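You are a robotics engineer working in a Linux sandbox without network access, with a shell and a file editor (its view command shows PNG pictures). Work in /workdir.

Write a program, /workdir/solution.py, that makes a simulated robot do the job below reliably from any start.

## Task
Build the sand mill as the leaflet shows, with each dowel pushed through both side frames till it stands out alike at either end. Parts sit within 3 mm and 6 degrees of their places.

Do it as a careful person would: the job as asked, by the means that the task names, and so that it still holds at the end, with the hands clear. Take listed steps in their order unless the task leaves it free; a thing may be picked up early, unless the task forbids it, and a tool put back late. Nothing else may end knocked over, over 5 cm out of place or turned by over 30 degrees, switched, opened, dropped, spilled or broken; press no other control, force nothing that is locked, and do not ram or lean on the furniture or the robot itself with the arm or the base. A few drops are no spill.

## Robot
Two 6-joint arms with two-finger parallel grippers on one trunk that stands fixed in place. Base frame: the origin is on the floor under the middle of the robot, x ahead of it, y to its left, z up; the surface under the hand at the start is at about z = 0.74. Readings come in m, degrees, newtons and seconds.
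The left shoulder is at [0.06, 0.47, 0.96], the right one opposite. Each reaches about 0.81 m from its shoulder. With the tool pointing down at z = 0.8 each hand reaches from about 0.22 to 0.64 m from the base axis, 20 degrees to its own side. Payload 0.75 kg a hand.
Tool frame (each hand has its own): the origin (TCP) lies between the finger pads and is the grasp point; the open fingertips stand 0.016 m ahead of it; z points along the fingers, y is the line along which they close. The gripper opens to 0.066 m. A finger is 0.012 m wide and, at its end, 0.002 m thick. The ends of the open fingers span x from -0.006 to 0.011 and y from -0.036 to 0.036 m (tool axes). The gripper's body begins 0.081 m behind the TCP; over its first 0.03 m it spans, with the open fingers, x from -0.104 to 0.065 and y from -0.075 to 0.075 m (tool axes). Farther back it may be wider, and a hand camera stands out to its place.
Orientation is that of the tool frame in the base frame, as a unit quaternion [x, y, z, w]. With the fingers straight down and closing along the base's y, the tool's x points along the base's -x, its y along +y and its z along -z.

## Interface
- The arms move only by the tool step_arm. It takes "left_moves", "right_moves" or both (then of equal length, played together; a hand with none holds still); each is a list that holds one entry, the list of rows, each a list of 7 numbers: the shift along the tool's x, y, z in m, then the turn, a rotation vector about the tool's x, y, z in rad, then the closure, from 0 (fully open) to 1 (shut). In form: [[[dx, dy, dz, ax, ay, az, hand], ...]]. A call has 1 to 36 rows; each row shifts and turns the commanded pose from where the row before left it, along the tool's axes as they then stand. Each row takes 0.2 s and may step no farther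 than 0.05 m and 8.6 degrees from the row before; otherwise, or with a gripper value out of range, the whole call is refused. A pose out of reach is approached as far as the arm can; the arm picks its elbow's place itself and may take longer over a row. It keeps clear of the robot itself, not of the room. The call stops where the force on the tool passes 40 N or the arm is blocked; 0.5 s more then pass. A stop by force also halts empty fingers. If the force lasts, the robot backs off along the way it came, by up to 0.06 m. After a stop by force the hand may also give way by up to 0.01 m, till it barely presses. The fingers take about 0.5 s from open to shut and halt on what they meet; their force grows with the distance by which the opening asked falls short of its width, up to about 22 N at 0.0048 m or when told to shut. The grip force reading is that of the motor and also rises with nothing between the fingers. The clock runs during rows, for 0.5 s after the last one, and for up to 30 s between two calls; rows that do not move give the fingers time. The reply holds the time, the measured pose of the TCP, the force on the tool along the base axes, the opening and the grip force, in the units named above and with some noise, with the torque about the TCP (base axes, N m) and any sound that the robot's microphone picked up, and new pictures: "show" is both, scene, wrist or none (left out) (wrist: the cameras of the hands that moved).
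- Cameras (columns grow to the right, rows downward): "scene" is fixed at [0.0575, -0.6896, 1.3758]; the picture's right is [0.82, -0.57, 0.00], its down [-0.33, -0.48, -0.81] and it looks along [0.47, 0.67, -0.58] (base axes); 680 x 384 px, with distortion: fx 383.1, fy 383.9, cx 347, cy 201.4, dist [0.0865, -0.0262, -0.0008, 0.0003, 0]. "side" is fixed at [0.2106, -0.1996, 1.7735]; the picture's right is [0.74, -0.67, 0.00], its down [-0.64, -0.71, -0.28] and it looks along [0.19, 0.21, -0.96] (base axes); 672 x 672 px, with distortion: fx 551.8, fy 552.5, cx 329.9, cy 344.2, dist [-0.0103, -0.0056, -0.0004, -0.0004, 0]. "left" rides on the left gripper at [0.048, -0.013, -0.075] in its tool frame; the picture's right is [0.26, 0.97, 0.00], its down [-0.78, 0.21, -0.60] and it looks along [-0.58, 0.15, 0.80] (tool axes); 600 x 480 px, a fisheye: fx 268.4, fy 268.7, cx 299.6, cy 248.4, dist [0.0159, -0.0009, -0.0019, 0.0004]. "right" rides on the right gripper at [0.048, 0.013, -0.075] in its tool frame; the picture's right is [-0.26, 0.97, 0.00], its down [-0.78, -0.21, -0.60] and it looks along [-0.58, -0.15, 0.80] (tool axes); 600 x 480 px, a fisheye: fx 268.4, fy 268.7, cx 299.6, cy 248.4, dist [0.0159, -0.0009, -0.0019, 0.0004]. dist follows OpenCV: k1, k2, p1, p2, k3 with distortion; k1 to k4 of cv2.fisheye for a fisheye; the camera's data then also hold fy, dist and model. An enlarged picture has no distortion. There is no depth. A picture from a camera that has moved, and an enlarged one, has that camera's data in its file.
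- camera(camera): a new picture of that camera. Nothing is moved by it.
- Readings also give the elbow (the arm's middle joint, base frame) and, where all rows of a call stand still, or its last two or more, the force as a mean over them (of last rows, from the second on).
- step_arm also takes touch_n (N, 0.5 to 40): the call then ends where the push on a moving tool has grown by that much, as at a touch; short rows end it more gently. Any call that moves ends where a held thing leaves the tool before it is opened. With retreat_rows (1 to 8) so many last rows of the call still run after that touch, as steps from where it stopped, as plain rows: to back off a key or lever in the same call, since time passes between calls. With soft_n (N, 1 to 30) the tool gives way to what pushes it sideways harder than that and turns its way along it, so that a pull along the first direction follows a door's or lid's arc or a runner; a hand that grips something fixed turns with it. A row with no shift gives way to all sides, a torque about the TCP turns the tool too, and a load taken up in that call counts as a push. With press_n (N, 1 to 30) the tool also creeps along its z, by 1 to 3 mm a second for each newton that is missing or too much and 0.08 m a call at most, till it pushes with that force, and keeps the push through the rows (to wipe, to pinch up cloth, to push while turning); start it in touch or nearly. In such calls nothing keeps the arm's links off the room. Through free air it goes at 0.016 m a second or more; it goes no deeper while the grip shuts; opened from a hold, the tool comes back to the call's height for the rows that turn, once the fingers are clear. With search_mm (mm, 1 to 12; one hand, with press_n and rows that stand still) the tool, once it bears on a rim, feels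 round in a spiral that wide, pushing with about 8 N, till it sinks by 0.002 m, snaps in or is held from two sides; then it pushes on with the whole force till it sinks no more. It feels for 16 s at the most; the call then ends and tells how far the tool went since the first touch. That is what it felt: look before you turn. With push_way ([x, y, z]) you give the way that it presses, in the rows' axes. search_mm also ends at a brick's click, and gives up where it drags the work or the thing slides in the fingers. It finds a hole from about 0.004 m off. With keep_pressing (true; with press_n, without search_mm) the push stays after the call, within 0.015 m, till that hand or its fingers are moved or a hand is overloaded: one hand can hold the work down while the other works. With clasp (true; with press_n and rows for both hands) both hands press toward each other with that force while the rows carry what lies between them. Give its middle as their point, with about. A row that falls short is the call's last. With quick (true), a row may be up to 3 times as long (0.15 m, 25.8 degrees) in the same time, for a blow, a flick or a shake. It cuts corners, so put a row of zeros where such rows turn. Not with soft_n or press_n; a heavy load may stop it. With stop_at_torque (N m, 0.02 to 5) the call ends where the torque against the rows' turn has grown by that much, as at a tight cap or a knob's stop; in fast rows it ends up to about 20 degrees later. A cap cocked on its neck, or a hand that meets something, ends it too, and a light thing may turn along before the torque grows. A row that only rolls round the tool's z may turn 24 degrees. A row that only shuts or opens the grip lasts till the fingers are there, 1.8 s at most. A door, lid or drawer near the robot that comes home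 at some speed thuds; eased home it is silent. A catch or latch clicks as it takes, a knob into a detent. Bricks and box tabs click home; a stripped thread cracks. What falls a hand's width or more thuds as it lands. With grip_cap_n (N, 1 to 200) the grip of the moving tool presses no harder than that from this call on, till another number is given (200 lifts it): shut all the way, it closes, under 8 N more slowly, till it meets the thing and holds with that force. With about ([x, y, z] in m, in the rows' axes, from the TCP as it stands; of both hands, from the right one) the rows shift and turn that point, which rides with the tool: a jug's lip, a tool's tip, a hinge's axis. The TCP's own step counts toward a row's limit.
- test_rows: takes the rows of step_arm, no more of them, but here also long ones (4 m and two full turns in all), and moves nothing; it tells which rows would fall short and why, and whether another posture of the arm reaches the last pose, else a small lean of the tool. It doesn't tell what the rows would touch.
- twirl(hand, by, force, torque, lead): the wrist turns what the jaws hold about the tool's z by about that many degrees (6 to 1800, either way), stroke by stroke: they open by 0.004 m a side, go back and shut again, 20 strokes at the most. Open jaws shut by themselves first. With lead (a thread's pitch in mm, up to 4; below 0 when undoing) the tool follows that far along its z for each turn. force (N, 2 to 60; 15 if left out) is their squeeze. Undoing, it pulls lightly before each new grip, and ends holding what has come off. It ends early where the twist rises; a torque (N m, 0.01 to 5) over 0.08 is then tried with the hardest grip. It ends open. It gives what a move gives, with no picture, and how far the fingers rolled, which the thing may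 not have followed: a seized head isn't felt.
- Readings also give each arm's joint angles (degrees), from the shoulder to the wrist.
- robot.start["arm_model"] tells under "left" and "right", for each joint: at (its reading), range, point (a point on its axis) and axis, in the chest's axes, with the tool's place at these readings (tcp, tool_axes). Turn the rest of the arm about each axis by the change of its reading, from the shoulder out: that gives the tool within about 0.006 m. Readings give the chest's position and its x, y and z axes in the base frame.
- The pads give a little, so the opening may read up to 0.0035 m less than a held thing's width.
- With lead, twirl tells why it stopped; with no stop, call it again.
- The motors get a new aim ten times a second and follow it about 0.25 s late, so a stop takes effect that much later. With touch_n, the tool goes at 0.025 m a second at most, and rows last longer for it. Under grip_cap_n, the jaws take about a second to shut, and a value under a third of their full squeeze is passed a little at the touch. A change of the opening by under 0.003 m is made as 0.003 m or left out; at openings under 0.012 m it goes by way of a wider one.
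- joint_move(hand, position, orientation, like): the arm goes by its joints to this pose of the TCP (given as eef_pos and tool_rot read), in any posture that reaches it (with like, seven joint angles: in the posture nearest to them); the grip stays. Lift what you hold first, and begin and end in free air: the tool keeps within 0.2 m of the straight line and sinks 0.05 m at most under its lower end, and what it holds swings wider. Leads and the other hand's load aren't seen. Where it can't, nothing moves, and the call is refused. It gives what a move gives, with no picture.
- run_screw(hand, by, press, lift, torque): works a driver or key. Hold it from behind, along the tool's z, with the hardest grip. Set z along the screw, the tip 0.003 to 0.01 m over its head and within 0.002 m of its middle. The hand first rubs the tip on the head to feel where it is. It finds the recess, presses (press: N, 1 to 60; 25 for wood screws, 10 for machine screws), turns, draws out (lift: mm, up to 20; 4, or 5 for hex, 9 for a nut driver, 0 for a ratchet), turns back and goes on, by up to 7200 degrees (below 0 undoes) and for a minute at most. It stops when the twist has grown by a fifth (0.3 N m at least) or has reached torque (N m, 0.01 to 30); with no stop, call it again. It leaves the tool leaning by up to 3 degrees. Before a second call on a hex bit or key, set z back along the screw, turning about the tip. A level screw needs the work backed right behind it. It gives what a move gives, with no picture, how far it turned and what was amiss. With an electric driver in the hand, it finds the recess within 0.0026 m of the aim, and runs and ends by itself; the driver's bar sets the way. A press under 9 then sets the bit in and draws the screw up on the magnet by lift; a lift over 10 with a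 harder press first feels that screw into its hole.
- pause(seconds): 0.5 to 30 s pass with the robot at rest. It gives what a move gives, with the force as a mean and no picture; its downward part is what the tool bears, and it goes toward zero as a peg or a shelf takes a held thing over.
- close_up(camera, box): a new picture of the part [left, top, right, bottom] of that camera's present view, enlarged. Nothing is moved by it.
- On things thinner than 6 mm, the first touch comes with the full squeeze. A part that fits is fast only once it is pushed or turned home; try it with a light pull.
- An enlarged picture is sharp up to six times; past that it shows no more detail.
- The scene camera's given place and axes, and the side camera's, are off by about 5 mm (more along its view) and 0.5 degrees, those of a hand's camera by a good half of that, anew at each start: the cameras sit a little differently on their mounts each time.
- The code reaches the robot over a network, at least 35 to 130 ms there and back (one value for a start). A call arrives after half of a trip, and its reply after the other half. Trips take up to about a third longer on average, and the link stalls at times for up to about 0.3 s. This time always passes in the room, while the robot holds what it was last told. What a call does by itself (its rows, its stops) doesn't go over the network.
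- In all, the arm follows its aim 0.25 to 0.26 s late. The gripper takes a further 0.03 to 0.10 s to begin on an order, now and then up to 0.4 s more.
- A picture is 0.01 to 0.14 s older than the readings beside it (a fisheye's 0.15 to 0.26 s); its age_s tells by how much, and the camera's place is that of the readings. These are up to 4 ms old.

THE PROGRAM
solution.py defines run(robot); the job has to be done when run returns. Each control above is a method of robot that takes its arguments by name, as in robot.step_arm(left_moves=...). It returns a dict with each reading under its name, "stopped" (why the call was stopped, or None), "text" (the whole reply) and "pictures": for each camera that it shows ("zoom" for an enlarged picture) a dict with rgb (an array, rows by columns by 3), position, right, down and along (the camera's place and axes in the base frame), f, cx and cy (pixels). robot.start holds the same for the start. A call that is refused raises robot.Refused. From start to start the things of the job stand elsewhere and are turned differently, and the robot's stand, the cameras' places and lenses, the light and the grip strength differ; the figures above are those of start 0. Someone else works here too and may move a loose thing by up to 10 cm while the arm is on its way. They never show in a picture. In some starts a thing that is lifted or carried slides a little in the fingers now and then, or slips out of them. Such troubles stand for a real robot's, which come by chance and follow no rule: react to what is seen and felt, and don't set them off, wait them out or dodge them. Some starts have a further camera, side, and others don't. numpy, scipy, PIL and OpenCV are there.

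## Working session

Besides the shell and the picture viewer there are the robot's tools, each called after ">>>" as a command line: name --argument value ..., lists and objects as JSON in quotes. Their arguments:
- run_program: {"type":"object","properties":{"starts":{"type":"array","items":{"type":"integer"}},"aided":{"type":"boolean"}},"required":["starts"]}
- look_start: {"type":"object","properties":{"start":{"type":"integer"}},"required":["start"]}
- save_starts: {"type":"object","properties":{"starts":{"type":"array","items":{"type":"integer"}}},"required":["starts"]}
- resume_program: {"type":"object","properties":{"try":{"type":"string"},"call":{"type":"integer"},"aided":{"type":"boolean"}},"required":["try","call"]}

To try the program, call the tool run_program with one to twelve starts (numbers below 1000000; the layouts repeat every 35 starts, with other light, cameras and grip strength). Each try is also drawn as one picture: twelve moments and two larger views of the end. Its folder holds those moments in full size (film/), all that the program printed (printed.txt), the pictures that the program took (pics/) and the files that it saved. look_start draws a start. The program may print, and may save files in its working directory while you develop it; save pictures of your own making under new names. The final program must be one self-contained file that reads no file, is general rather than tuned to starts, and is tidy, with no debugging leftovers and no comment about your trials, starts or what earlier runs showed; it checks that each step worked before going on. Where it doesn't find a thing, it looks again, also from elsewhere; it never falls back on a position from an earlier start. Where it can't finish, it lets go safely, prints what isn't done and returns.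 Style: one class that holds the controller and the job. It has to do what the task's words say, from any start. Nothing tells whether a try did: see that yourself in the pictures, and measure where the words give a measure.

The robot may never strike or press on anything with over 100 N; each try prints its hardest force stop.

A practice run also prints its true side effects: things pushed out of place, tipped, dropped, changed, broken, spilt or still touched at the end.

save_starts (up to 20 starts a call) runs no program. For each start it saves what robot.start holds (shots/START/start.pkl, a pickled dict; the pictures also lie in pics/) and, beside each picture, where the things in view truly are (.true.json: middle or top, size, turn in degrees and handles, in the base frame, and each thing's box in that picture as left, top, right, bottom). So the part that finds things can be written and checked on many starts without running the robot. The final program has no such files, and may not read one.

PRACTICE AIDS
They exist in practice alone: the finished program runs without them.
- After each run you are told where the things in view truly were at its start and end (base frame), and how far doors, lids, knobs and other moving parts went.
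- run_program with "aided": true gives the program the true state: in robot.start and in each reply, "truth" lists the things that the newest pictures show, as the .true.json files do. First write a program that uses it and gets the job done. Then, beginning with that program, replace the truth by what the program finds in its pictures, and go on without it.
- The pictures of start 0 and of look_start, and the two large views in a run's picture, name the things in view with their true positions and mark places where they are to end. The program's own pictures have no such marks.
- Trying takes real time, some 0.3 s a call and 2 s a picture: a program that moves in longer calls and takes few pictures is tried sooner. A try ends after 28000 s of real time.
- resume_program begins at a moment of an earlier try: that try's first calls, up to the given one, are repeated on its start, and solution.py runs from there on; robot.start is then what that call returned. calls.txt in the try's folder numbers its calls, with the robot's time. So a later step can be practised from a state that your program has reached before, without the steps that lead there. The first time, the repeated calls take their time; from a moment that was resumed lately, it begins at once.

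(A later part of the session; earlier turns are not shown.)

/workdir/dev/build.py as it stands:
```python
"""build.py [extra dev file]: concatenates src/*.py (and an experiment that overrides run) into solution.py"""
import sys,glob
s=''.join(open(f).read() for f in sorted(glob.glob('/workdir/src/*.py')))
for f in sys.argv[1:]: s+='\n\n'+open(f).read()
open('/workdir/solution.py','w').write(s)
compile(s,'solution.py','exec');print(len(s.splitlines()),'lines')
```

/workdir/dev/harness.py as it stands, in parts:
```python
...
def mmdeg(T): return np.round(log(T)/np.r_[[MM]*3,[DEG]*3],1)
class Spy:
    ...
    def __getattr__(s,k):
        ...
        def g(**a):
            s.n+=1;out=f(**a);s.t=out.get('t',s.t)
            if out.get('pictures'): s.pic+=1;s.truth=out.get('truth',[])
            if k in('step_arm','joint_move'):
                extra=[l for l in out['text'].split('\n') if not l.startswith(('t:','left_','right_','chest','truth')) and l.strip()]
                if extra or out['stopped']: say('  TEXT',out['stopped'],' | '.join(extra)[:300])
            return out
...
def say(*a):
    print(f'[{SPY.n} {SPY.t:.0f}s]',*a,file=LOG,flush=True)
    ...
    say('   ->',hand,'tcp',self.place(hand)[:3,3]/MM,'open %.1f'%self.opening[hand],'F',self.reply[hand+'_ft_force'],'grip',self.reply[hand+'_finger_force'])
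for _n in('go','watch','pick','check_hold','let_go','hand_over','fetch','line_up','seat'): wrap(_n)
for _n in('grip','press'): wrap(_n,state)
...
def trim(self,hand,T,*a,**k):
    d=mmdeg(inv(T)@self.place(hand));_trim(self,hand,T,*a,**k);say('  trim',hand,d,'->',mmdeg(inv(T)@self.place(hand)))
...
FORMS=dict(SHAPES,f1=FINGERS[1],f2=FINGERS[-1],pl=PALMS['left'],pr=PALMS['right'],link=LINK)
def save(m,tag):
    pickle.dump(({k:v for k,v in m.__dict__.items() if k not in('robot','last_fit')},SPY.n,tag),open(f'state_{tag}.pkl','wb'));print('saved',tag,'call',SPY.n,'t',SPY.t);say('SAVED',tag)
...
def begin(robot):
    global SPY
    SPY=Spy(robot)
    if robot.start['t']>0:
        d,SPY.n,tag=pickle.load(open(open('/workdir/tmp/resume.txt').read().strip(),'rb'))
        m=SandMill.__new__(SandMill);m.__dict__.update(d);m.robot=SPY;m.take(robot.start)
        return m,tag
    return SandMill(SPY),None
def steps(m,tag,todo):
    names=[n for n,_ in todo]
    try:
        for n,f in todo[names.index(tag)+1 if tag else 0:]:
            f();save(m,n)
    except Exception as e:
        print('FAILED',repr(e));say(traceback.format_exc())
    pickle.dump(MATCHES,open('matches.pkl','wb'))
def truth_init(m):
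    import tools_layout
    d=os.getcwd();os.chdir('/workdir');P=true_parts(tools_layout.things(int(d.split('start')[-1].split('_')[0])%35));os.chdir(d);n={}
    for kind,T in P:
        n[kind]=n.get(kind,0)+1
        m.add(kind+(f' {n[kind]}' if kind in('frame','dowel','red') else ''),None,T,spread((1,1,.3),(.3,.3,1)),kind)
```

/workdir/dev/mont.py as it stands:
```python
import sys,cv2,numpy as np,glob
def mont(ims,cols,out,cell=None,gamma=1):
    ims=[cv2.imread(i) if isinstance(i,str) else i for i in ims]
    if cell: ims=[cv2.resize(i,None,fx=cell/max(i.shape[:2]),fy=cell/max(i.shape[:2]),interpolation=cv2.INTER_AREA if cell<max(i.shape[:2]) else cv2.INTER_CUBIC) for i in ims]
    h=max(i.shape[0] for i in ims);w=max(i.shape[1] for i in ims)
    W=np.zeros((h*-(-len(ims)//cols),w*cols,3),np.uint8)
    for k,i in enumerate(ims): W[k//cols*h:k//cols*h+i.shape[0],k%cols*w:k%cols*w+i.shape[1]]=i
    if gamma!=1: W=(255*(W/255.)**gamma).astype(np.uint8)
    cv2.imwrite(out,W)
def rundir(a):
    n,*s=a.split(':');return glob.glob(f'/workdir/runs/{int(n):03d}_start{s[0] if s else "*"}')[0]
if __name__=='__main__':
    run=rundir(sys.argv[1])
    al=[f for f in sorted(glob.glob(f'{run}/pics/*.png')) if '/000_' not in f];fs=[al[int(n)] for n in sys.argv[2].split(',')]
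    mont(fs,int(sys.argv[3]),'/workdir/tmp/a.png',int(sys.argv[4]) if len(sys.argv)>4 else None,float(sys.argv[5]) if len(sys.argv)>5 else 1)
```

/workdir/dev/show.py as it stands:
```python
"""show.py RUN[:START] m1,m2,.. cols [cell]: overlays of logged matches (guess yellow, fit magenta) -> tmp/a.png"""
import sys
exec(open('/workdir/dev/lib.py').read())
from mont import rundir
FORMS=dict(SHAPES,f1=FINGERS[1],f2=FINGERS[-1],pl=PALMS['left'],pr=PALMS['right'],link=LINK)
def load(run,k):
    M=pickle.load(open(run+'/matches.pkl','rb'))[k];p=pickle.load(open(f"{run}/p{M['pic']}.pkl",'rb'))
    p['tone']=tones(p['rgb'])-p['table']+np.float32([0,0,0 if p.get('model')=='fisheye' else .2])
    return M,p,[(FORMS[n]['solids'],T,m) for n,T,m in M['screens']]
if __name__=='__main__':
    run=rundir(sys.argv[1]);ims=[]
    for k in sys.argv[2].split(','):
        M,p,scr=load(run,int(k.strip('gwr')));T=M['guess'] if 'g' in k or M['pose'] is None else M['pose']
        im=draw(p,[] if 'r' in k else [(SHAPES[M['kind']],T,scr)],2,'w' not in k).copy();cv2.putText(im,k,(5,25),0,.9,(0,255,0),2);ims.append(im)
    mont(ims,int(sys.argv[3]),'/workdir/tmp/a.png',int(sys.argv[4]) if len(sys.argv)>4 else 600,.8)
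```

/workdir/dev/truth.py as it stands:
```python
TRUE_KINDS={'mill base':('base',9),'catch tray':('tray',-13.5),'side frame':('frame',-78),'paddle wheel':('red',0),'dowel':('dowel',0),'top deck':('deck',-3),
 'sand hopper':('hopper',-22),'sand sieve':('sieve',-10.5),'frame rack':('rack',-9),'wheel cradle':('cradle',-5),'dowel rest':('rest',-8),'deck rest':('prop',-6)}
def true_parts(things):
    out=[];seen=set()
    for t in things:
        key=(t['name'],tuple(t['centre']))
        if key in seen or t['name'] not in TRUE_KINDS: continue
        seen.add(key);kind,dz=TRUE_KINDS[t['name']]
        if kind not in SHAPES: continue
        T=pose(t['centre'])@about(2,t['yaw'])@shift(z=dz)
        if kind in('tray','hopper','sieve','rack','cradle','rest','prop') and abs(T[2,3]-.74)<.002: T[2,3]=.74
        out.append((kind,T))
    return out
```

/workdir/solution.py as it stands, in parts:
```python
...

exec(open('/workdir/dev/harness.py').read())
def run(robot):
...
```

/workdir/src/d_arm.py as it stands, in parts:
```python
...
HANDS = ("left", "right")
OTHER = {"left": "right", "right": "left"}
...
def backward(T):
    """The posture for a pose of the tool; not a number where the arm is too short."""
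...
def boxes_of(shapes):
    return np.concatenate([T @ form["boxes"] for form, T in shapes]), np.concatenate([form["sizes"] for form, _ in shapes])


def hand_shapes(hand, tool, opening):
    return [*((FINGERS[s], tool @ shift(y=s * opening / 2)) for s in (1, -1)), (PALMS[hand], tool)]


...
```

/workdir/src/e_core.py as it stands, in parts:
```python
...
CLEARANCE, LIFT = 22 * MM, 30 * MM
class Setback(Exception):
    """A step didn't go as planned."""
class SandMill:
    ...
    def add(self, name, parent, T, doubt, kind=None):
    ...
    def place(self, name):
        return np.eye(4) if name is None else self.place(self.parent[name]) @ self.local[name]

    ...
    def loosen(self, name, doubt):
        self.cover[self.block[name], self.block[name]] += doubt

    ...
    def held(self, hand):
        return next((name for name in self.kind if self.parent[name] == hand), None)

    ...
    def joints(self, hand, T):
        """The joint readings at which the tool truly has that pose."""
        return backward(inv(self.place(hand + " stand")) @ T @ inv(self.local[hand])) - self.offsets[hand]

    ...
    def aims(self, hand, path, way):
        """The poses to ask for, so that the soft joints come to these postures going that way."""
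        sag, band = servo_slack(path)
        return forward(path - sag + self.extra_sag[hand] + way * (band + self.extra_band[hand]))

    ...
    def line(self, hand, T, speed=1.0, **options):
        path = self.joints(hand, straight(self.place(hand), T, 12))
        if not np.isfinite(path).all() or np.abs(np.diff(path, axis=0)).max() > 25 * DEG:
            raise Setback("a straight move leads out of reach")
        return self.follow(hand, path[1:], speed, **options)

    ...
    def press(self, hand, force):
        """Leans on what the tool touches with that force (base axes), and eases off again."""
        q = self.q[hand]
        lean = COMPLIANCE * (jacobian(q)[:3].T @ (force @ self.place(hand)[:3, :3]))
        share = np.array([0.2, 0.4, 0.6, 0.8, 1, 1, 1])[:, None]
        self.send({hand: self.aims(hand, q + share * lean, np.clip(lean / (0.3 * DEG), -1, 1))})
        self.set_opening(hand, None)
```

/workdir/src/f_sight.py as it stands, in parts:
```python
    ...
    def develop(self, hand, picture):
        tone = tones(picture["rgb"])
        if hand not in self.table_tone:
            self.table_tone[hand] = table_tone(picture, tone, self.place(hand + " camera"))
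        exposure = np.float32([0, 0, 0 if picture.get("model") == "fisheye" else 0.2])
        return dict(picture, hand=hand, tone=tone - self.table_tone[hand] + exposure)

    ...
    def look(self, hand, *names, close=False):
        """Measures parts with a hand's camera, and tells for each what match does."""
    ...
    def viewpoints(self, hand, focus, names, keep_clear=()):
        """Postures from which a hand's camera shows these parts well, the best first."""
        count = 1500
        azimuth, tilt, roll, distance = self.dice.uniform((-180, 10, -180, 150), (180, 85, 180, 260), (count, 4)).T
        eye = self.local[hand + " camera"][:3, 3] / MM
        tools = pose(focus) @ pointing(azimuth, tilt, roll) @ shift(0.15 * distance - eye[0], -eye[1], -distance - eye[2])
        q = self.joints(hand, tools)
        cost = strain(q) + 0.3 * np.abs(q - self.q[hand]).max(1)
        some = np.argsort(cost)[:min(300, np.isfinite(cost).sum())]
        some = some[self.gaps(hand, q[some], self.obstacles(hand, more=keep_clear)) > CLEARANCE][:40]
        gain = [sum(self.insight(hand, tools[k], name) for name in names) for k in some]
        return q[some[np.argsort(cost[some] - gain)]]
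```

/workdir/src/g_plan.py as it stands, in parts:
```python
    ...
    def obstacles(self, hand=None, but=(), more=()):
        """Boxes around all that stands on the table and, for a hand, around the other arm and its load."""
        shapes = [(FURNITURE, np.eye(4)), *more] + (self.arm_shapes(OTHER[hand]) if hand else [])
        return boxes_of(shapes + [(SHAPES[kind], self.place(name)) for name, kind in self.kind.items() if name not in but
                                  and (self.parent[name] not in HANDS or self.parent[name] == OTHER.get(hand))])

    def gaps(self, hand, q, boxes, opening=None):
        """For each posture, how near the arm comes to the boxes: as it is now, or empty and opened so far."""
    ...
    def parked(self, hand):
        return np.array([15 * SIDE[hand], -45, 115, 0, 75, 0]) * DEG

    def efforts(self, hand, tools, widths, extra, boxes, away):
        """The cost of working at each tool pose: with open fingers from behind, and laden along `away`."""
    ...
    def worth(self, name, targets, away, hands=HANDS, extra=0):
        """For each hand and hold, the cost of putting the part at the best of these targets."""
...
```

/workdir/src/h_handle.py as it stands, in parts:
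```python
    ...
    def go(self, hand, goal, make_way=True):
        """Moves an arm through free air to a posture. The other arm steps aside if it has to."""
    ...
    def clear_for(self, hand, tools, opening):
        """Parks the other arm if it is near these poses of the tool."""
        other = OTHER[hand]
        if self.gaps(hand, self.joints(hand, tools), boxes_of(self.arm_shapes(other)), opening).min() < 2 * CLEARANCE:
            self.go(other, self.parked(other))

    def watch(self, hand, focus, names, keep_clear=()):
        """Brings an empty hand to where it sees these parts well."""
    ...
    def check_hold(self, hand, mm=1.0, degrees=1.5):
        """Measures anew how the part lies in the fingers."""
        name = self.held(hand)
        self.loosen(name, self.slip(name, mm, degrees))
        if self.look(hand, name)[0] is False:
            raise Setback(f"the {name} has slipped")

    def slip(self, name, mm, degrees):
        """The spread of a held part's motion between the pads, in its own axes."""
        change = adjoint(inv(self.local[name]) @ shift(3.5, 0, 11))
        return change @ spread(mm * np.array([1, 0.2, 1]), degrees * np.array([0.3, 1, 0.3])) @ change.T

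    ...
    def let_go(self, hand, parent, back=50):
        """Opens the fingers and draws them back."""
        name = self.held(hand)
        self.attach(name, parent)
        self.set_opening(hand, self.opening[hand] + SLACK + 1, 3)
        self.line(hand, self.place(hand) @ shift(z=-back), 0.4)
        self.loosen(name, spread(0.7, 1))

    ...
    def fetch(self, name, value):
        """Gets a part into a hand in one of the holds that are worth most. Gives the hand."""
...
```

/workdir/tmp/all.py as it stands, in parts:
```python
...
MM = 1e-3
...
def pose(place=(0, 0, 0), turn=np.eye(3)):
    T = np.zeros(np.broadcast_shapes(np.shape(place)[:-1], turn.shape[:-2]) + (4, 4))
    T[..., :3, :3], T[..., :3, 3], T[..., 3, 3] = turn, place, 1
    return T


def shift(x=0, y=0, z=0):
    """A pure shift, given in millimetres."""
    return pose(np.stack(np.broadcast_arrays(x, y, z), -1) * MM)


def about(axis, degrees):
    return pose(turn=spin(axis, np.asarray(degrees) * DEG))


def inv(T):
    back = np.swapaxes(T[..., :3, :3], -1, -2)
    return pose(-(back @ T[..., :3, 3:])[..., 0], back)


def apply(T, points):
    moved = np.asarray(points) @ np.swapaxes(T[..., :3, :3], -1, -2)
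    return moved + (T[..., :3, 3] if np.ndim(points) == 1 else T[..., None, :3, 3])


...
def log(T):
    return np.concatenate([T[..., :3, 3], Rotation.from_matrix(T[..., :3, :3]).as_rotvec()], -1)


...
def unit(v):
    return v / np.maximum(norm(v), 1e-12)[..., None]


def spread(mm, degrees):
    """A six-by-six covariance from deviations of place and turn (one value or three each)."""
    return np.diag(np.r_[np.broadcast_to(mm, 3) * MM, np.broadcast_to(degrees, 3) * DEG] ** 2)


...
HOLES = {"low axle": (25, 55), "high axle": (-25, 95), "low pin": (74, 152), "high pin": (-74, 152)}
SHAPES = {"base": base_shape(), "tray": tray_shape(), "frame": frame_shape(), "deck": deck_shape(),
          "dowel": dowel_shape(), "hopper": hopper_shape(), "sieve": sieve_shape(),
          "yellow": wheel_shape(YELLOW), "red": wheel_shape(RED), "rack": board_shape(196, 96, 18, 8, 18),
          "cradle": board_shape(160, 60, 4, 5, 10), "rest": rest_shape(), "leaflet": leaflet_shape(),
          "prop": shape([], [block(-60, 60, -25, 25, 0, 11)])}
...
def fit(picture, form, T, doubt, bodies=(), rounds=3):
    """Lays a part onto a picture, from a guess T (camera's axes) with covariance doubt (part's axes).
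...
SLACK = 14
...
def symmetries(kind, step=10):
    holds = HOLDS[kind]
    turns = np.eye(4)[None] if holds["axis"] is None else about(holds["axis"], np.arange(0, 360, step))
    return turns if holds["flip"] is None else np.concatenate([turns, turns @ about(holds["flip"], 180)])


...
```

```bash
cd /workdir; cut -c1-150 runs/016_start3/log.txt | sed 's/  */ /g' | head -150
```

```text
[0 0s] go left
[2 5s] TEXT None left joints allow a turn about the tool's z of: [170.0, -170.0]
[2 5s] go right
[4 10s] TEXT None left joints allow a turn about the tool's z of: [170.0, -170.0] | right joints allow a turn about the tool's z of: [170.0, -170.0]
[4 10s] watch left ['base']
[4 10s] go left
[5 16s] TEXT None left joints allow a turn about the tool's z of: [220.0, -120.0] | right joints allow a turn about the tool's z of: [170.0, -170.0]
[6 16s] m0 p1 l base: True sh 0.85 n 241 sur 5 [-1.1 9.9 2. -0.9 2.2 2.1]
[6 16s] go left
[7 22s] TEXT None left joints allow a turn about the tool's z of: [170.0, -170.0]
[7 22s] watch right ['base']
[7 22s] go right
[8 27s] TEXT None left joints allow a turn about the tool's z of: [170.0, -170.0] | right joints allow a turn about the tool's z of: [150.0, -190.0]
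[9 27s] m1 p2 r base: True sh 0.87 n 197 sur 6 [-0.1 -9.8 -0.7 -2.2 0.6 3.9]
[10 27s] m2 p3 rz base: True sh 0.90 n 214 sur 1 [-0.3 0.1 0.1 -0. 0.1 0.1]
[10 27s] go right
[11 32s] TEXT None right joints allow a turn about the tool's z of: [170.0, -170.0]
[11 32s] SAVED init
[11 32s] seat tray 12 ['base'] base
[11 32s] fetch tray
[11 32s] pick left tray 4
[11 32s] go right
[12 38s] TEXT None right joints allow a turn about the tool's z of: [170.0, -170.0]
[12 38s] grip left tray 4
[13 39s] TEXT None left joints allow a turn about the tool's z of: [170.0, -170.0] | right joints allow a turn about the tool's z of: [170.0, -170.0
[13 39s] go left
[14 43s] TEXT None left joints allow a turn about the tool's z of: [280.0, -60.0]
[15 43s] m3 p4 l tray: True sh 0.84 n 165 sur 1 [-1.5 -1.6 -0.8 -0.1 0.4 -0. ]
[16 43s] m4 p5 lz tray: True sh 0.73 n 165 sur 4 [-0.3 0.3 0.4 0.4 0.1 0.1]
[17 44s] TEXT None left joints allow a turn about the tool's z of: [280.0, -60.0]
[18 46s] TEXT None left joints allow a turn about the tool's z of: [150.0, -60.0]
[19 46s] m5 p6 l tray: True sh 0.75 n 165 sur 1 [ 0. -0.5 -0.2 0. -0. 0. ]
[20 48s] TEXT None left joints allow a turn about the tool's z of: [150.0, -60.0]
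[20 48s] trim left [ 1.7 0.4 -19.9 -0.1 0.2 0. ] -> [ 0.9 0.4 0. -0. 0.3 0.3]
[21 49s] TEXT None left joints allow a turn about the tool's z of: [150.0, -60.0]
[21 49s] -> left tcp [318.87 146.19 771.98] open 37.0 F [0.2, -0.1, 0.0] grip 25.9
[22 51s] TEXT None left joints allow a turn about the tool's z of: [280.0, -60.0]
[22 51s] check_hold left 2 4
[23 51s] m6 p7 l tray: True sh 0.64 n 139 sur 0 [-0.2 0. -0.1 0.1 0. 0.3]
[23 51s] go right
[24 52s] TEXT None left joints allow a turn about the tool's z of: [280.0, -60.0] | right joints allow a turn about the tool's z of: [170.0, -170.0]
[24 52s] go left
[25 55s] TEXT None left joints allow a turn about the tool's z of: [250.0, -100.0] | right joints allow a turn about the tool's z of: [170.0, -170.0
[26 58s] TEXT None left joints allow a turn about the tool's z of: [250.0, -90.0]
[26 58s] check_hold left
[27 58s] m7 p8 l tray: True sh 0.73 n 140 sur 0 [-0.4 0.1 0.2 0.2 0.2 -0.1]
[27 58s] watch right ['tray', 'base']
[27 58s] go right
[28 63s] TEXT None left joints allow a turn about the tool's z of: [250.0, -90.0] | right joints allow a turn about the tool's z of: [130.0, -210.0]
[29 63s] m8 p9 r base: True sh 0.78 n 153 sur 1 [ 2.6 0.7 1.5 0.3 -0.2 -0.1]
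[29 63s] m9 p9 r tray: True sh 0.67 n 89 sur 4 [-0.5 0.1 -0.6 -0.9 -0.1 -0.1]
[30 64s] TEXT None left joints allow a turn about the tool's z of: [250.0, -90.0] | right joints allow a turn about the tool's z of: [130.0, -210.0]
[30 64s] line_up left ['base']
[31 64s] m10 p10 r base: True sh 0.72 n 151 sur 1 [-0.2 -0.1 0. 0.2 0.1 0.1]
[31 64s] m11 p10 r tray: True sh 0.64 n 103 sur 1 [-0.4 -0.1 0.1 -0.1 -0.1 -0.1]
[32 64s] m12 p11 rz tray: True sh 0.65 n 103 sur 1 [ 0.2 -0.1 0.1 0.1 0. -0.1]
[33 64s] m13 p12 l base: True sh 0.70 n 62 sur 2 [ 0.3 -0. -0. -0.3 -0.1 -0. ]
[33 64s] m14 p12 l tray: True sh 0.68 n 141 sur 1 [-0. 0. 0. 0.1 0.1 0.1]
[34 66s] TEXT None left joints allow a turn about the tool's z of: [250.0, -90.0]
[34 66s] trim left [ 0. -0.6 1.9 -0.1 0.1 -0.4] -> [-0.7 -0.4 1.5 -0.2 -0.1 -0.1]
[35 67s] TEXT None left joints allow a turn about the tool's z of: [250.0, -90.0]
[35 67s] trim left [-0.7 -0.4 1.5 -0.2 -0.1 -0.1] -> [-1.1 -0.8 -1. 0.2 0.1 -0.5]
[36 68s] TEXT None left joints allow a turn about the tool's z of: [250.0, -90.0]
[36 68s] trim left [-1.1 -0.8 -1. 0.2 0.1 -0.5] -> [-0.2 0.2 0.4 -0.1 -0.1 0. ]
[37 68s] m15 p13 r base: True sh 0.78 n 144 sur 1 [ 0.1 0.1 0. 0.1 -0. -0. ]
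[37 68s] m16 p13 r tray: True sh 0.84 n 103 sur 2 [ 0.5 0.1 0. -0.2 -0.3 -0.1]
[38 68s] m17 p14 rz tray: True sh 0.76 n 103 sur 4 [ 0.2 -0.2 0. -0.4 0.1 -0.1]
[39 68s] m18 p15 l base: True sh 0.70 n 64 sur 2 [-0.1 -0.2 0.1 -0.2 -0. -0.1]
[39 68s] m19 p15 l tray: True sh 0.69 n 141 sur 3 [-0.4 0. -0. 0.1 0.2 0.1]
[40 70s] TEXT None left joints allow a turn about the tool's z of: [250.0, -90.0]
[40 70s] trim left [-0.4 0.3 0.6 0.2 -0.2 -0.1] -> [-0.2 -0.4 1.4 -0. -0. -0.3]
[41 71s] TEXT None left joints allow a turn about the tool's z of: [250.0, -90.0]
[41 71s] trim left [-0.2 -0.4 1.4 -0. -0. -0.3] -> [-0.5 0. -0.3 0.1 0.2 0.1]
[42 74s] TEXT None left joints allow a turn about the tool's z of: [250.0, -90.0]
[42 74s] press left
[43 76s] TEXT None left joints allow a turn about the tool's z of: [250.0, -90.0]
[44 77s] TEXT None left joints allow a turn about the tool's z of: [250.0, -90.0]
[44 77s] -> left tcp [360.97 -75.94 778.52] open 37.0 F [-2.4, 4.1, -0.3] grip 25.7
[45 77s] m20 p16 r base: False sh 0.80 n 134 sur 26 [-0. -1.1 -0.2 0.1 0.1 0. ]
[45 77s] m21 p16 r tray: True sh 0.86 n 77 sur 0 [-0.7 0.2 0.1 -0.1 0.5 -0.1]
[45 77s] let_go left base
[46 78s] TEXT None left joints allow a turn about the tool's z of: [250.0, -90.0]
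[47 80s] TEXT None left joints allow a turn about the tool's z of: [250.0, -90.0]
[48 80s] m22 p17 r base: True sh 0.81 n 172 sur 22 [-0.1 -1.1 -0.1 0.1 0.1 0. ]
[48 80s] m23 p17 r tray: True sh 0.83 n 147 sur 2 [-0.1 0.7 -1.1 -0. -0.1 -0.2]
[49 80s] m24 p18 rz tray: True sh 0.86 n 147 sur 3 [ 0.3 0.1 -0.3 0.1 0.1 0.1]
[49 80s] SAVED tray
[49 80s] seat frame 1 11 ['base'] base
[49 80s] fetch frame 1
[49 80s] pick left frame 1 12
[49 80s] go right
[50 86s] TEXT None left joints allow a turn about the tool's z of: [250.0, -90.0] | right joints allow a turn about the tool's z of: [170.0, -170.0]
[50 86s] grip left frame 1 12
[51 88s] TEXT None left joints allow a turn about the tool's z of: [250.0, -90.0] | right joints allow a turn about the tool's z of: [170.0, -170.0]
[51 88s] go left
[52 92s] TEXT None left joints allow a turn about the tool's z of: [250.0, -90.0]
[53 97s] TEXT None left joints allow a turn about the tool's z of: [250.0, -90.0]
[54 97s] m25 p19 l frame 1: True sh 0.76 n 264 sur 2 [-2.5 -0.2 -3.1 -0.2 -0.2 0.6]
[55 97s] m26 p20 lz frame 1: True sh 0.84 n 297 sur 3 [-1. -0.2 -0. 0. 0.3 -0.1]
[56 98s] TEXT None left joints allow a turn about the tool's z of: [250.0, -90.0]
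[57 100s] TEXT None left joints allow a turn about the tool's z of: [250.0, -90.0]
[58 100s] m27 p21 l frame 1: True sh 0.81 n 243 sur 2 [-0.8 0.1 0. 0. 0.1 0.1]
[59 102s] TEXT None left joints allow a turn about the tool's z of: [250.0, -90.0]
[59 102s] trim left [ -0.9 1.8 -18.1 -0.5 -0.3 -0.4] -> [-3.6 2.8 4.6 -0.2 -0.3 -0.6]
[60 103s] TEXT None left joints allow a turn about the tool's z of: [250.0, -90.0]
[60 103s] -> left tcp [611.18 341.66 875.32] open 5.3 F [3.6, -0.1, -0.1] grip 25.7
[61 105s] TEXT None left joints allow a turn about the tool's z of: [250.0, -90.0]
[61 105s] check_hold left 2 4
[62 105s] m28 p22 l frame 1: True sh 0.77 n 189 sur 1 [-2.4 1. 0.2 0.7 0.7 -0.1]
[62 105s] go right
[63 106s] TEXT None left joints allow a turn about the tool's z of: [250.0, -90.0] | right joints allow a turn about the tool's z of: [170.0, -170.0
[63 106s] go left
[64 111s] TEXT None left joints allow a turn about the tool's z of: [280.0, -60.0] | right joints allow a turn about the tool's z of: [170.0, -170.0
[65 117s] TEXT None left joints allow a turn about the tool's z of: [180.0, -170.0]
[66 122s] TEXT None left joints allow a turn about the tool's z of: [80.0, -260.0]
[66 122s] check_hold left
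[67 122s] m29 p23 l frame 1: True sh 0.74 n 182 sur 1 [ 0.6 -1.2 0.2 -0.5 -0.2 -0.2]
[67 122s] watch right ['frame 1', 'base']
[67 122s] go right
[68 127s] TEXT None left joints allow a turn about the tool's z of: [80.0, -260.0] | right joints allow a turn about the tool's z of: [230.0, -110.0
[69 127s] m30 p24 r base: True sh 0.77 n 159 sur 2 [-1.6 -1. -0.5 0.1 0.3 0.1]
[69 127s] m31 p24 r frame 1: True sh 0.79 n 383 sur 2 [ 1.4 2.3 0.9 0.4 -0.3 0.1]
[70 129s] TEXT None left joints allow a turn about the tool's z of: [80.0, -260.0] | right joints allow a turn about the tool's z of: [230.0, -110.0
[70 129s] line_up left ['base']
[71 129s] m32 p25 r base: True sh 0.61 n 129 sur 4 [ 0.1 0.3 0.4 0.1 0. -0. ]
[71 129s] m33 p25 r frame 1: True sh 0.73 n 417 sur 1 [ 0.5 0. 0.1 0. -0.1 -0.1]
[72 129s] m34 p26 rz base: True sh 0.63 n 134 sur 9 [0.1 0.1 0.6 0.1 0.1 0.1]
[73 129s] m35 p27 l base: True sh 0.83 n 69 sur 1 [-0.4 0.3 -0.3 0.1 0.2 0.1]
[73 129s] m36 p27 l frame 1: True sh 0.75 n 181 sur 1 [-0.1 -0.2 0.1 -0.1 -0. 0. ]
[74 131s] TEXT None left joints allow a turn about the tool's z of: [80.0, -260.0]
[74 131s] trim left [-2. -0.4 2.3 0.2 -0. -0.3] -> [ 2.6 1.1 -1.3 0. 0.1 -0.4]
[75 132s] TEXT None left joints allow a turn about the tool's z of: [80.0, -260.0]
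[75 132s] trim left [ 2.6 1.1 -1.3 0. 0.1 -0.4] -> [ 2.4 0.8 -1.1 0.1 0. -0.5]
[76 133s] TEXT None left joints allow a turn about the tool's z of: [80.0, -260.0]
[76 133s] trim left [ 2.4 0.8 -1.1 0.1 0. -0.5] -> [ 1. 0.9 -0.2 -0.2 -0.1 -0.2]
[77 134s] TEXT None left joints allow a turn about the tool's z of: [80.0, -260.0]
[77 134s] trim left [ 1. 0.9 -0.2 -0.2 -0.1 -0.2] -> [ 0.4 -0.7 1. 0.1 0.2 -0. ]
[78 134s] m37 p28 r base: True sh 0.59 n 138 sur 0 [ 0. -0. 0. 0. 0. -0.]
[78 134s] m38 p28 r frame 1: True sh 0.78 n 413 sur 0 [-0.4 0.2 -0.2 0.1 0.1 0. ]
[79 134s] m39 p29 rz base: True sh 0.64 n 138 sur 4 [-0.1 0.1 0.4 0. 0.1 0. ]
[80 134s] m40 p30 l base: True sh 0.80 n 84 sur 0 [ 0.1 -0. 0. -0. 0. 0. ]
[80 134s] m41 p30 l frame 1: True sh 0.73 n 181 sur 0 [-0. -0.1 0.1 -0.1 0. -0. ]
[81 136s] TEXT None left joints allow a turn about the tool's z of: [80.0, -260.0]
[81 136s] trim left [ 0. -0.8 0.9 0.1 0.2 -0. ] -> [-1. -0.4 1.8 0.4 0.1 0. ]
[82 137s] TEXT None left joints allow a turn about the tool's z of: [80.0, -260.0]
[82 137s] trim left [-1. -0.4 1.8 0.4 0.1 0. ] -> [-0.4 0. 0.5 0.1 -0.2 -0.3]
[83 138s] TEXT None left joints allow a turn about the tool's z of: [80.0, -260.0]
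[83 138s] trim left [-0.4 0. 0.5 0.1 -0.2 -0.3] -> [ 1.4 0.3 -1.1 -0.2 -0. -0.2]
[84 140s] TEXT None left joints allow a turn about the tool's z of: [80.0, -260.0]
[84 140s] trim left [ 1.4 0.3 -1.1 -0.2 -0. -0.2] -> [-0.8 -0.3 1.2 0.1 0.1 0.1]
```

View /workdir/runs/016_start3/film.png

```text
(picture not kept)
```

```bash
cd /workdir; cat > dev/log.sh <<'EOF'
#!/bin/bash
# log.sh RUN[:START] from_call to_call [grep]
d=$(python3 -c "import sys;sys.path.insert(0,'/workdir/dev');from mont import rundir;print(rundir('$1'))")
grep -v "joints allow" $d/log.txt | awk -v a=${2:-0} -v b=${3:-99999} '{if(substr($1,1,1)=="["){n=substr($1,2)+0}; if(n>=a&&n<=b)print}' | sed -E 's/^\[([0-9]+) [0-9]+s\]/\1/; s/  */ /g; s/\[ /[/g; s/-?0\.([] ])/0\1/g; s/: True//; s/ sur / s/; s/ n / n/; s/ sh / /' | grep -E "${4:-.}" | grep -vE "^[0-9]+ go " | cut -c1-170
EOF
chmod +x dev/log.sh; dev/log.sh 16 89 96; dev/log.sh 16 124
```

```text
90 -> left tcp [281.51 -99.37 874.73] open 5.3 F [0.4, 0.1, -1.1] grip 26.2
91 m47 p34 r base 0.95 n63 s1 [0 -0.1 -0.2 -0.1 0 0 ]
91 m48 p34 r frame 1 0.75 n398 s1 [-0.8 0.2 -0.9 -0.1 0.5 -0.1]
91 let_go left base
94 m49 p35 r base 0.86 n71 s1 [0 -0.1 -0.2 0 0 0 ]
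94 m50 p35 r frame 1 0.84 n404 s0 [-0.1 0.2 0 0.4 0 0 ]
95 m51 p36 rz base 0.89 n78 s1 [0 0.1 0.2 0 0 0 ]
95 SAVED f1
95 seat frame 2 11 ['base'] base
95 fetch frame 2
95 pick left frame 2 0
96 grip left frame 2 0
124 m66 p47 l base 0.68 n36 s1 [-0.2 0.2 -0.1 0 0.1 -0.1]
124 m67 p47 l frame 2 0.83 n116 s4 [0 0.1 0.3 0.1 0.2 0.3]
125 trim left [-0.5 -0.1 0.7 0.3 0.1 -0.1] -> [-0.8 0.9 -1.6 -0.5 -0.1 0.3]
126 trim left [-0.8 0.9 -1.6 -0.5 -0.1 0.3] -> [0.4 -0.3 -0.2 0 0.1 -0.3]
127 trim left [0.4 -0.3 -0.2 0 0.1 -0.3] -> [0 0.1 0 0 -0.1 0.1]
128 press left
130 -> left tcp [346.76 -51.78 863.9 ] open 5.3 F [1.4, -5.9, 3.6] grip 26.3
131 m68 p48 r base 0.90 n93 s3 [0.3 0.2 0.2 0.1 0.1 0 ]
131 m69 p48 r frame 2 0.75 n125 s9 [1.8 -0.8 -0.2 0.5 -0.5 -0.7]
131 Traceback (most recent call last):
 File "<string>", line 65, in steps
 File "solution.py", line 1398, in <lambda>
 ('f2',lambda:m.seat('frame 2',B(shift(y=25)),11,['base'],'base')),
 ~~~~~~^^^^^^^^^^^^^^^^^^^^^^^^^^^^^^^^^^^^^^^^^^^^^
 File "<string>", line 25, in g
 File "solution.py", line 1379, in seat
 raise Setback(f"the {name} didn't go in")
<run_path>.Setback: the frame 2 didn't go in
```

```bash
cd /workdir; python3 dev/show.py 16 69,68,67,48,47,28 3 560
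```

```text
(no output)
```

View /workdir/tmp/a.png

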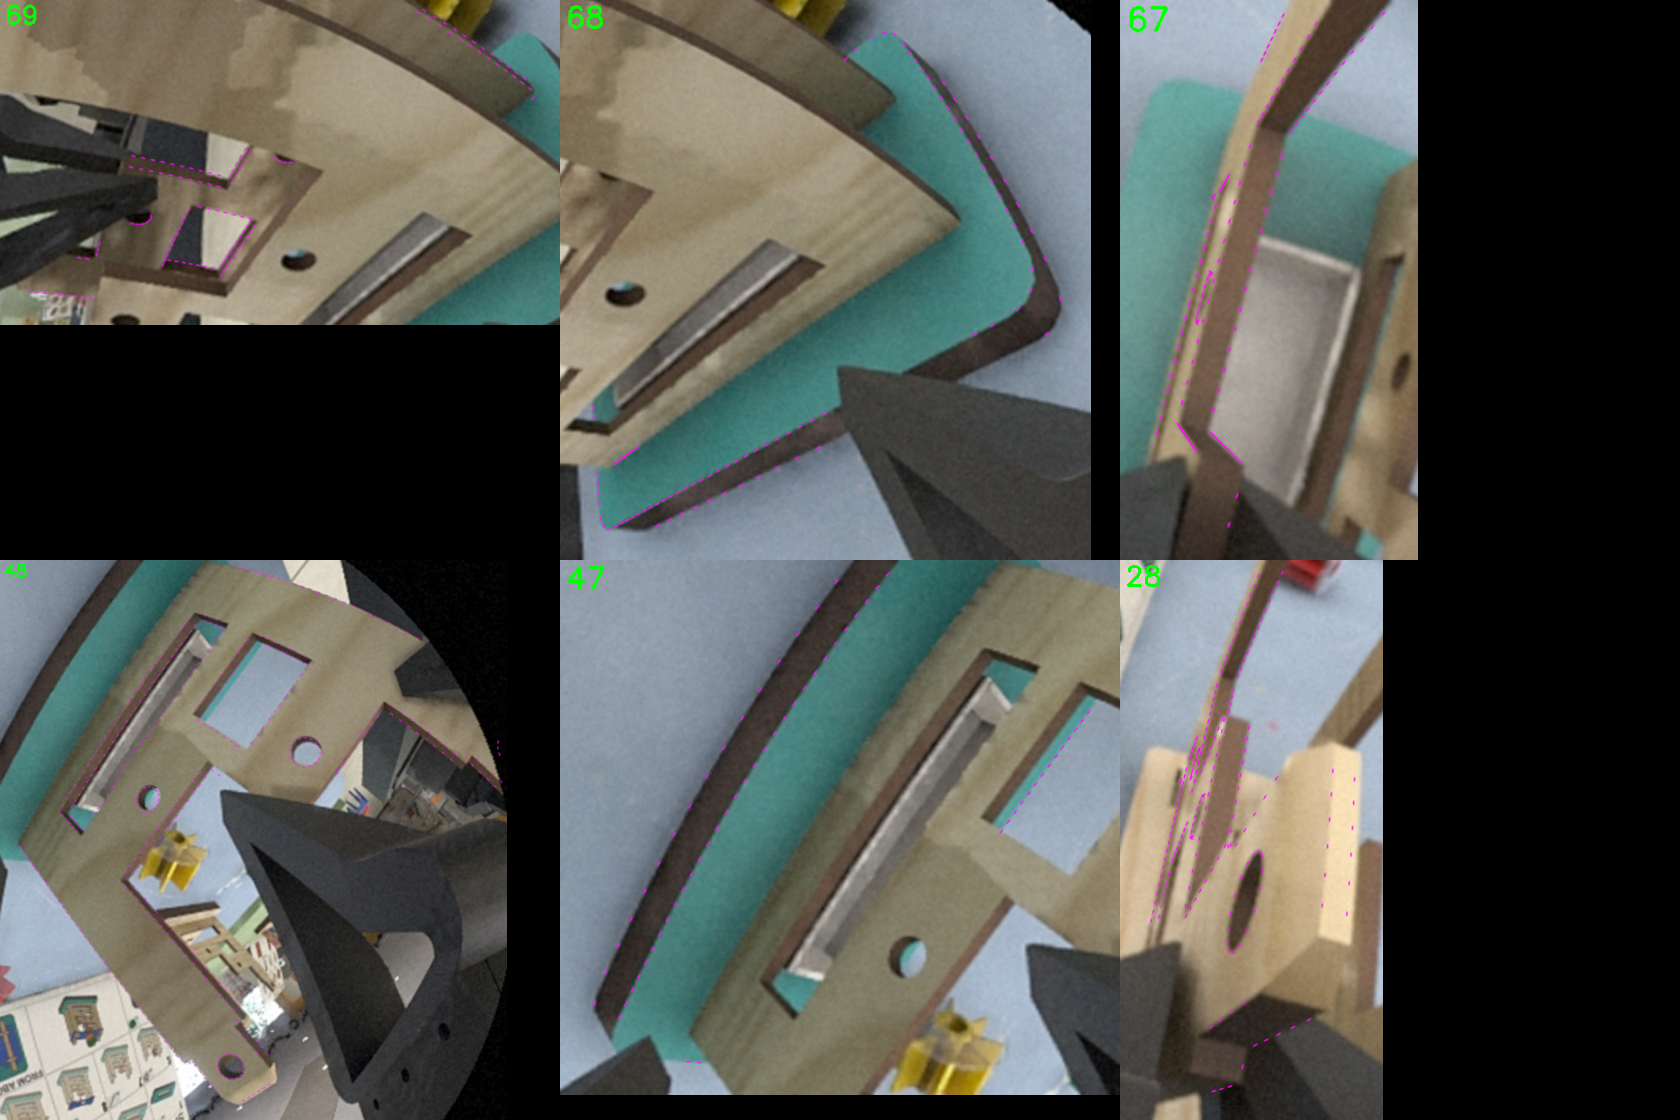

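```bash
cd /workdir; python3 - <<'EOF'
s=open('src/f_sight.py').read()
s=s.replace('(-180, 10, -180, 150), (180, 85, 180, 260)','(-180, 10, -180, 180), (180, 85, 180, 280)')
open('src/f_sight.py','w').write(s)
s=open('src/h_handle.py').read()
s=s.replace('opening).min() < 2 * CLEARANCE:','opening).min() < 1.5 * CLEARANCE:')
open('src/h_handle.py','w').write(s)
s=open('dev/harness.py').read()
s=s.replace("'chest','truth'))","'chest','truth','left joints','right joints'))")
s=s.replace("def save(m,tag):",'''SERVO=[]
_send=SandMill.send
def send(self,aims,**k):
    before=dict(self.q);_send(self,aims,**k)
    for h,p in aims.items(): SERVO.append(dict(n=SPY.n,hand=h,q0=before[h],q1=self.q[h],aims=backward(p),load=self.held(h),by=[f.name for f in traceback.extract_stack() if f.name in('trim','line','go','press','set_opening')][0]))
SandMill.send=send
def save(m,tag):''')
s=s.replace("    pickle.dump(MATCHES,open('matches.pkl','wb'))","    pickle.dump(MATCHES,open('matches.pkl','wb'));pickle.dump(SERVO,open('servo.pkl','wb'))")
s=s.replace("'line_up','seat')","'line_up','seat','axle','pin','thread')")
open('dev/harness.py','w').write(s)
EOF
cat > src/i_job.py <<'EOF'

    # ------------------------------------------------------------ the job

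    def across_frames(self, x, z):
        """The pose midway between the frames at a place of their outline, its y leading through both."""
        a, b = (apply(self.place(name), np.array([x, 0, z]) * MM) for name in self.frames)
        base = self.place("base")[:3, :3]
        y = unit(a - b) * np.sign((a - b) @ base[:, 1])
        ahead = unit(np.cross(y, base[:, 2]))
        return pose((a + b) / 2, np.column_stack([ahead, y, np.cross(ahead, y)]))

    def turn_costs(self, hand, goal, away):
        """The turns that leave the held part as it is, and how hard it is to set it in each."""
        name = self.held(hand)
        turns = symmetries(self.kind[name], 5)
        cost = self.efforts(hand, goal @ turns @ inv(self.local[name]), self.opening[hand] + 1, 0,
                            self.obstacles(but=[name]), away)
        if np.isinf(cost.min()):
            raise Setback(f"the {name} lies badly in the fingers")
        order = np.argsort(cost)[:np.isfinite(cost).sum()]
        return turns[order], cost[order]

    def offset(self, name, goal):
        """How far the part's farthest point is from where it would be at the goal, along the mill's axes."""
        points = SHAPES[self.kind[name]]["points"]
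        return np.abs((apply(self.place(name), points) - apply(goal, points)) @ self.place("base")[:3, :3]).max(0)

    def bring(self, hand, goal):
        """The pose of the tool at which the held part is at the goal."""
        return goal @ inv(self.local[self.held(hand)])

    def jostled(self, mm=0.7):
        """Allows for the mill having given way to a touch."""
        self.loosen("base", spread((mm, mm, 0.05), (0.03, 0.03, 0.4 * mm)))
        for name in self.frames:
            if self.parent[name] == "base":
                self.loosen(name, spread(0.1, (0.4 * mm, 0.05, 0.05)))

    def line_up(self, hand, goal, mates, tolerance):
        """Trims the held part's pose till both cameras find it at the goal, which rests on its mates."""
        name = self.held(hand)
        for looks in range(3):
            self.loosen(name, self.slip(name, 0.5, 0.5))
            seen = [self.look(eye, *mates, name)[-1] for eye in (OTHER[hand], hand)]
            if not any(seen):
                raise Setback(f"the {name} has slipped")
            near = (self.offset(name, goal()) < 3 * np.array(tolerance) * MM).all()
            for _ in range(4):
                if (self.offset(name, goal()) > np.array(tolerance) * MM).any():
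                    self.trim(hand, self.bring(hand, goal()))
            if near:
                return

    def seat(self, name, target, depth, mates, parent, force=6):
        """Sets a part straight down into its place, which it enters by that many millimetres."""
        away = (depth + 20) * MM * Z
        hand = self.fetch(name, self.worth(name, target()[None], away))
        turn = self.turn_costs(hand, target(), away)[0][0]
        tools = self.bring(hand, shift(z=[0, depth + 20]) @ target() @ turn)
        self.clear_for(hand, tools, None)
        self.go(hand, self.joints(hand, tools[1]))
        self.check_hold(hand)
        self.watch(OTHER[hand], apply(target(), SHAPES[self.kind[name]]["points"].mean(0) / 2), [name, *mates],
                   hand_shapes(hand, tools[0], self.opening[hand] + SLACK))
        self.look(OTHER[hand], *mates, name, close=True)
        self.trim(hand, self.bring(hand, shift(z=depth + 5) @ target() @ turn))
        self.line_up(hand, lambda: shift(z=depth + 4) @ target() @ turn, mates, (0.8, 0.8, 2.5))
        self.line(hand, self.bring(hand, target() @ turn), 0.1)
        self.press(hand, -force * Z)
        self.jostled()
        self.loosen(name, self.slip(name, 2, 1.5))
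        for eye in (hand, OTHER[hand]):
            self.look(eye, *mates, name)
        if self.offset(name, target() @ turn)[2] > 3 * MM:
            raise Setback(f"the {name} didn't go in")
        self.let_go(hand, parent)
        self.jostled()
        self.look(OTHER[hand], *mates, name, close=True)

    def first_hold(self, name, target, away, hands):
        value = self.worth(name, target[None], away, hands)
        return {hand: np.where(np.arange(len(value[hand])) == 0, value[hand], np.inf) for hand in HANDS}

    def thread(self, hand, goal, start, end):
        """Pushes the held dowel along the goal's axis, from one offset to another (millimetres)."""
        for at in np.linspace(start, end, 2 + int((end - start) / 25))[1:]:
            self.line(hand, self.bring(hand, goal() @ shift(y=at)), 0.1)
            say('   thread',at,mmdeg(inv(goal() @ shift(y=at))@self.place(self.held(hand))),self.reply[hand+'_ft_force'])

    def axle(self, wheel, dowel, hole, holder):
        """Holds a wheel between the frames and pushes a dowel through all three."""
        def target():
            return self.across_frames(*HOLES[hole])

        pusher, along = OTHER[holder], 0.11 * target()[:3, 1]
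        self.fetch(dowel, self.first_hold(dowel, target(), along, [pusher]))
        self.fetch(wheel, self.first_hold(wheel, target(), 0.06 * Z, [holder]))
        rolls, roll_costs = self.turn_costs(pusher, target(), along)
        pushing = self.joints(pusher, self.bring(pusher, target() @ rolls @ shift(y=-30)))
        best = (np.inf,)
        for turn, cost in zip(*self.turn_costs(holder, target(), 0.06 * Z)):
            shapes = [s for tool in self.bring(holder, shift(z=[0, 40]) @ target() @ turn) for s in hand_shapes(holder, tool, 52)]
            gap = self.gaps(pusher, pushing, boxes_of(shapes), 11)
            total = cost + roll_costs + 3 * np.maximum(1 - gap / 0.04, 0) ** 2
            if total.min() < best[0]:
                best = (total.min(), turn, rolls[total.argmin()], gap[total.argmin()])
        _, turn, roll, gap = best
        say('   pair',best[0],gap)
        self.go(pusher, self.joints(pusher, self.bring(pusher, target() @ roll @ shift(y=-110))))
        self.check_hold(pusher)
        self.go(holder, self.joints(holder, self.bring(holder, shift(z=60) @ target() @ turn)))
        self.check_hold(holder)
        self.look(holder, "base", *self.frames)
        self.trim(holder, self.bring(holder, shift(z=44) @ target() @ turn))
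        self.line_up(holder, lambda: shift(z=44) @ target() @ turn, self.frames, (1.5, 0.8, 2.5))
        self.trim(holder, self.bring(holder, target() @ turn), 0.15)
        self.trim(pusher, self.bring(pusher, target() @ roll @ shift(y=-81)))
        self.line_up(holder, lambda: target() @ turn, self.frames, (0.7, 1.2, 0.7))
        self.line_up(pusher, lambda: target() @ roll @ shift(y=-80), self.frames, (0.7, 2.5, 0.7))
        self.thread(pusher, lambda: target() @ roll, -80, -30)
        self.let_go(holder, "base", 70)
        self.jostled()
        self.look(holder, "base", *self.frames)
        self.look(pusher, "base", *self.frames)
        self.thread(pusher, lambda: target() @ roll, -30, 0)
        self.let_go(pusher, "base")
        self.jostled()
        self.loosen(dowel, spread((0.3, 3, 0.3), 0.5))
        self.loosen(wheel, spread(1, (1, 15, 1)))
        for eye in HANDS:
            self.look(eye, "base", *self.frames, dowel, wheel)
        say('   dowel at',mmdeg(inv(target()@roll)@self.place(dowel)))

    def pin(self, dowel, hole):
        """Pushes a dowel through the tabs above the deck."""
        def target():
            return self.across_frames(*HOLES[hole])

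        along = 0.11 * target()[:3, 1]
        hand = self.fetch(dowel, self.first_hold(dowel, target(), along, HANDS))
        roll = self.turn_costs(hand, target(), along)[0][0]
        tools = self.bring(hand, target() @ roll @ shift(y=[0, -50, -100]))
        self.clear_for(hand, tools, None)
        self.go(hand, self.joints(hand, tools[2]))
        self.check_hold(hand)
        self.watch(OTHER[hand], apply(target() @ roll, -0.03 * Y), [dowel, "deck", *self.frames],
                   [s for tool in tools for s in hand_shapes(hand, tool, 24)])
        self.look(OTHER[hand], "deck", *self.frames, dowel, close=True)
        self.trim(hand, self.bring(hand, target() @ roll @ shift(y=-81)))
        self.line_up(hand, lambda: target() @ roll @ shift(y=-80), ["deck", *self.frames], (0.7, 2.5, 0.7))
        self.thread(hand, lambda: target() @ roll, -80, 0)
        self.let_go(hand, "base")
        self.jostled()
        self.loosen(dowel, spread((0.3, 3, 0.3), 0.5))
        for eye in HANDS:
            self.look(eye, "deck", *self.frames, dowel)
        say('   dowel at',mmdeg(inv(target()@roll)@self.place(dowel)))
EOF
cat > dev/x_job.py <<'EOF'
exec(open('/workdir/dev/harness.py').read())
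def run(robot):
    m,tag=begin(robot)
    def init():
        truth_init(m)
        for h in HANDS: m.go(h,m.parked(h))
        for h in HANDS:
            m.watch(h,m.place('base')[:3,3],['base']);m.look(h,'base',close=True);m.go(h,m.parked(h))
        m.frames=['frame 1','frame 2']
    def wheels():
        for n in('red 1','red 2'):
            h='right';m.watch(h,m.place(n)[:3,3],[n]);p=m.develop(h,m.robot.camera(camera=h)['pictures'][h]);R=[]
            for k in('red','yellow'):
                for a in(0,15,30):
                    f=fit(p,SHAPES[k],inv(m.place(h+' camera'))@m.place(n)@about(1,a),spread(2,(1,8,1)));R.append((f['share'],k,a,f['pose']))
            say([(round(r[0],2),r[1],r[2]) for r in R]);_,k,a,T=max(R,key=lambda r:r[0]);del m.kind[n];m.add(k,None,m.place(h+' camera')@T,spread(2,3),k);m.look(h,k,close=True)
    B=lambda T:(lambda:m.place('base')@T)
    steps(m,tag,[('init',init),
      ('tray',lambda:m.seat('tray',B(shift(z=-12)),12,['base'],'base')),
      ('f1',lambda:m.seat('frame 1',B(shift(y=-25)),11,['base'],'base')),
      ('f2',lambda:m.seat('frame 2',B(shift(y=25)),11,['base'],'base')),
      ('wheels',wheels),
      ('a1',lambda:m.axle('yellow','dowel 1','low axle','right')),
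      ('a2',lambda:m.axle('red','dowel 2','high axle','right')),
      ('deck',lambda:m.seat('deck',lambda:m.across_frames(0,140),27,m.frames,'base')),
      ('p1',lambda:m.pin('dowel 3','low pin')),
      ('p2',lambda:m.pin('dowel 4','high pin')),
      ('hopper',lambda:m.seat('hopper',lambda:m.place('deck')@shift(-14,0,-6),12,['deck'],'deck')),
      ('sieve',lambda:m.seat('sieve',lambda:m.place('hopper')@shift(z=37),7,['deck','hopper'],'hopper')),
      ])
EOF
echo /workdir/runs/016_start3/state_f1.pkl > tmp/resume.txt; python3 dev/build.py dev/x_job.py; sed -n '94,96p' runs/016_start3/calls.txt
```

```text
1507 lines
94 148.4 s camera
95 148.5 s close_up
96 154.5 s step_arm
```

>>> resume_program --try "016_start3" --call 95 --aided true

```text
start 3: the program ran to its end; ended at 171 s after 11 calls; force stops 0; side effects: sand mill frame is still touched; picture: runs/017_start3/film.png
truly, at the start (base frame, m): mill base middle [0.363, -0.075, 0.749], turned -1.0 degrees; catch tray middle [0.322, 0.147, 0.753], turned 10.0 degrees; side frame middle [0.616, 0.26, 0.836], turned -89.0 degrees; side frame middle [0.562, 0.259, 0.836], turned -89.0 degrees; paddle wheel middle [0.442, 0.037, 0.768], turned -67.0 degrees; paddle wheel middle [0.568, -0.096, 0.768], turned 69.0 degrees; dowel middle [0.269, -0.219, 0.755], turned -75.0 degrees; dowel middle [0.28, -0.261, 0.755], turned -75.0 degrees; dowel middle [0.292, -0.304, 0.755], turned -75.0 degrees; dowel middle [0.303, -0.346, 0.755], turned -75.0 degrees; top deck middle [0.524, -0.309, 0.755], turned -69.0 degrees; sand hopper middle [0.364, 0.425, 0.762], turned -180.0 degrees; sand sieve middle [0.441, 0.375, 0.75], turned -111.0 degrees; dowel rest middle [0.286, -0.282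, 0.748], turned -75.0 degrees; wheel cradle middle [0.405, -0.27, 0.745], turned -90.0 degrees; frame rack middle [0.589, 0.26, 0.749], turned -89.0 degrees
truly, at the end (base frame, m): mill base middle [0.363, -0.076, 0.749], turned -1.0 degrees; catch tray middle [0.363, -0.076, 0.759], turned -1.0 degrees; side frame middle [0.363, -0.101, 0.836], turned -1.0 degrees; side frame middle [0.558, 0.26, 0.849], turned -88.0 degrees; paddle wheel middle [0.442, 0.037, 0.768], turned -67.0 degrees; paddle wheel middle [0.568, -0.096, 0.768], turned 69.0 degrees; dowel middle [0.269, -0.219, 0.755], turned -75.0 degrees; dowel middle [0.28, -0.261, 0.755], turned -75.0 degrees; dowel middle [0.292, -0.304, 0.755], turned -75.0 degrees; dowel middle [0.303, -0.346, 0.755], turned -75.0 degrees; top deck middle [0.524, -0.309, 0.755], turned -69.0 degrees; sand hopper middle [0.364, 0.425, 0.762], turned -180.0 degrees; sand sieve middle [0.441, 0.375, 0.75], turned -111.0 degrees; frame rack middle [0.587, 0.26, 0.749], turned -88.0 degrees; wheel cradle middle [0.405, -0.27, 0.745], turned -90.0 degrees; dowel rest middle [0.286, -0.282, 0.748], turned -75.0 degrees
FAILED Setback('the frame 2 has slipped')
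```

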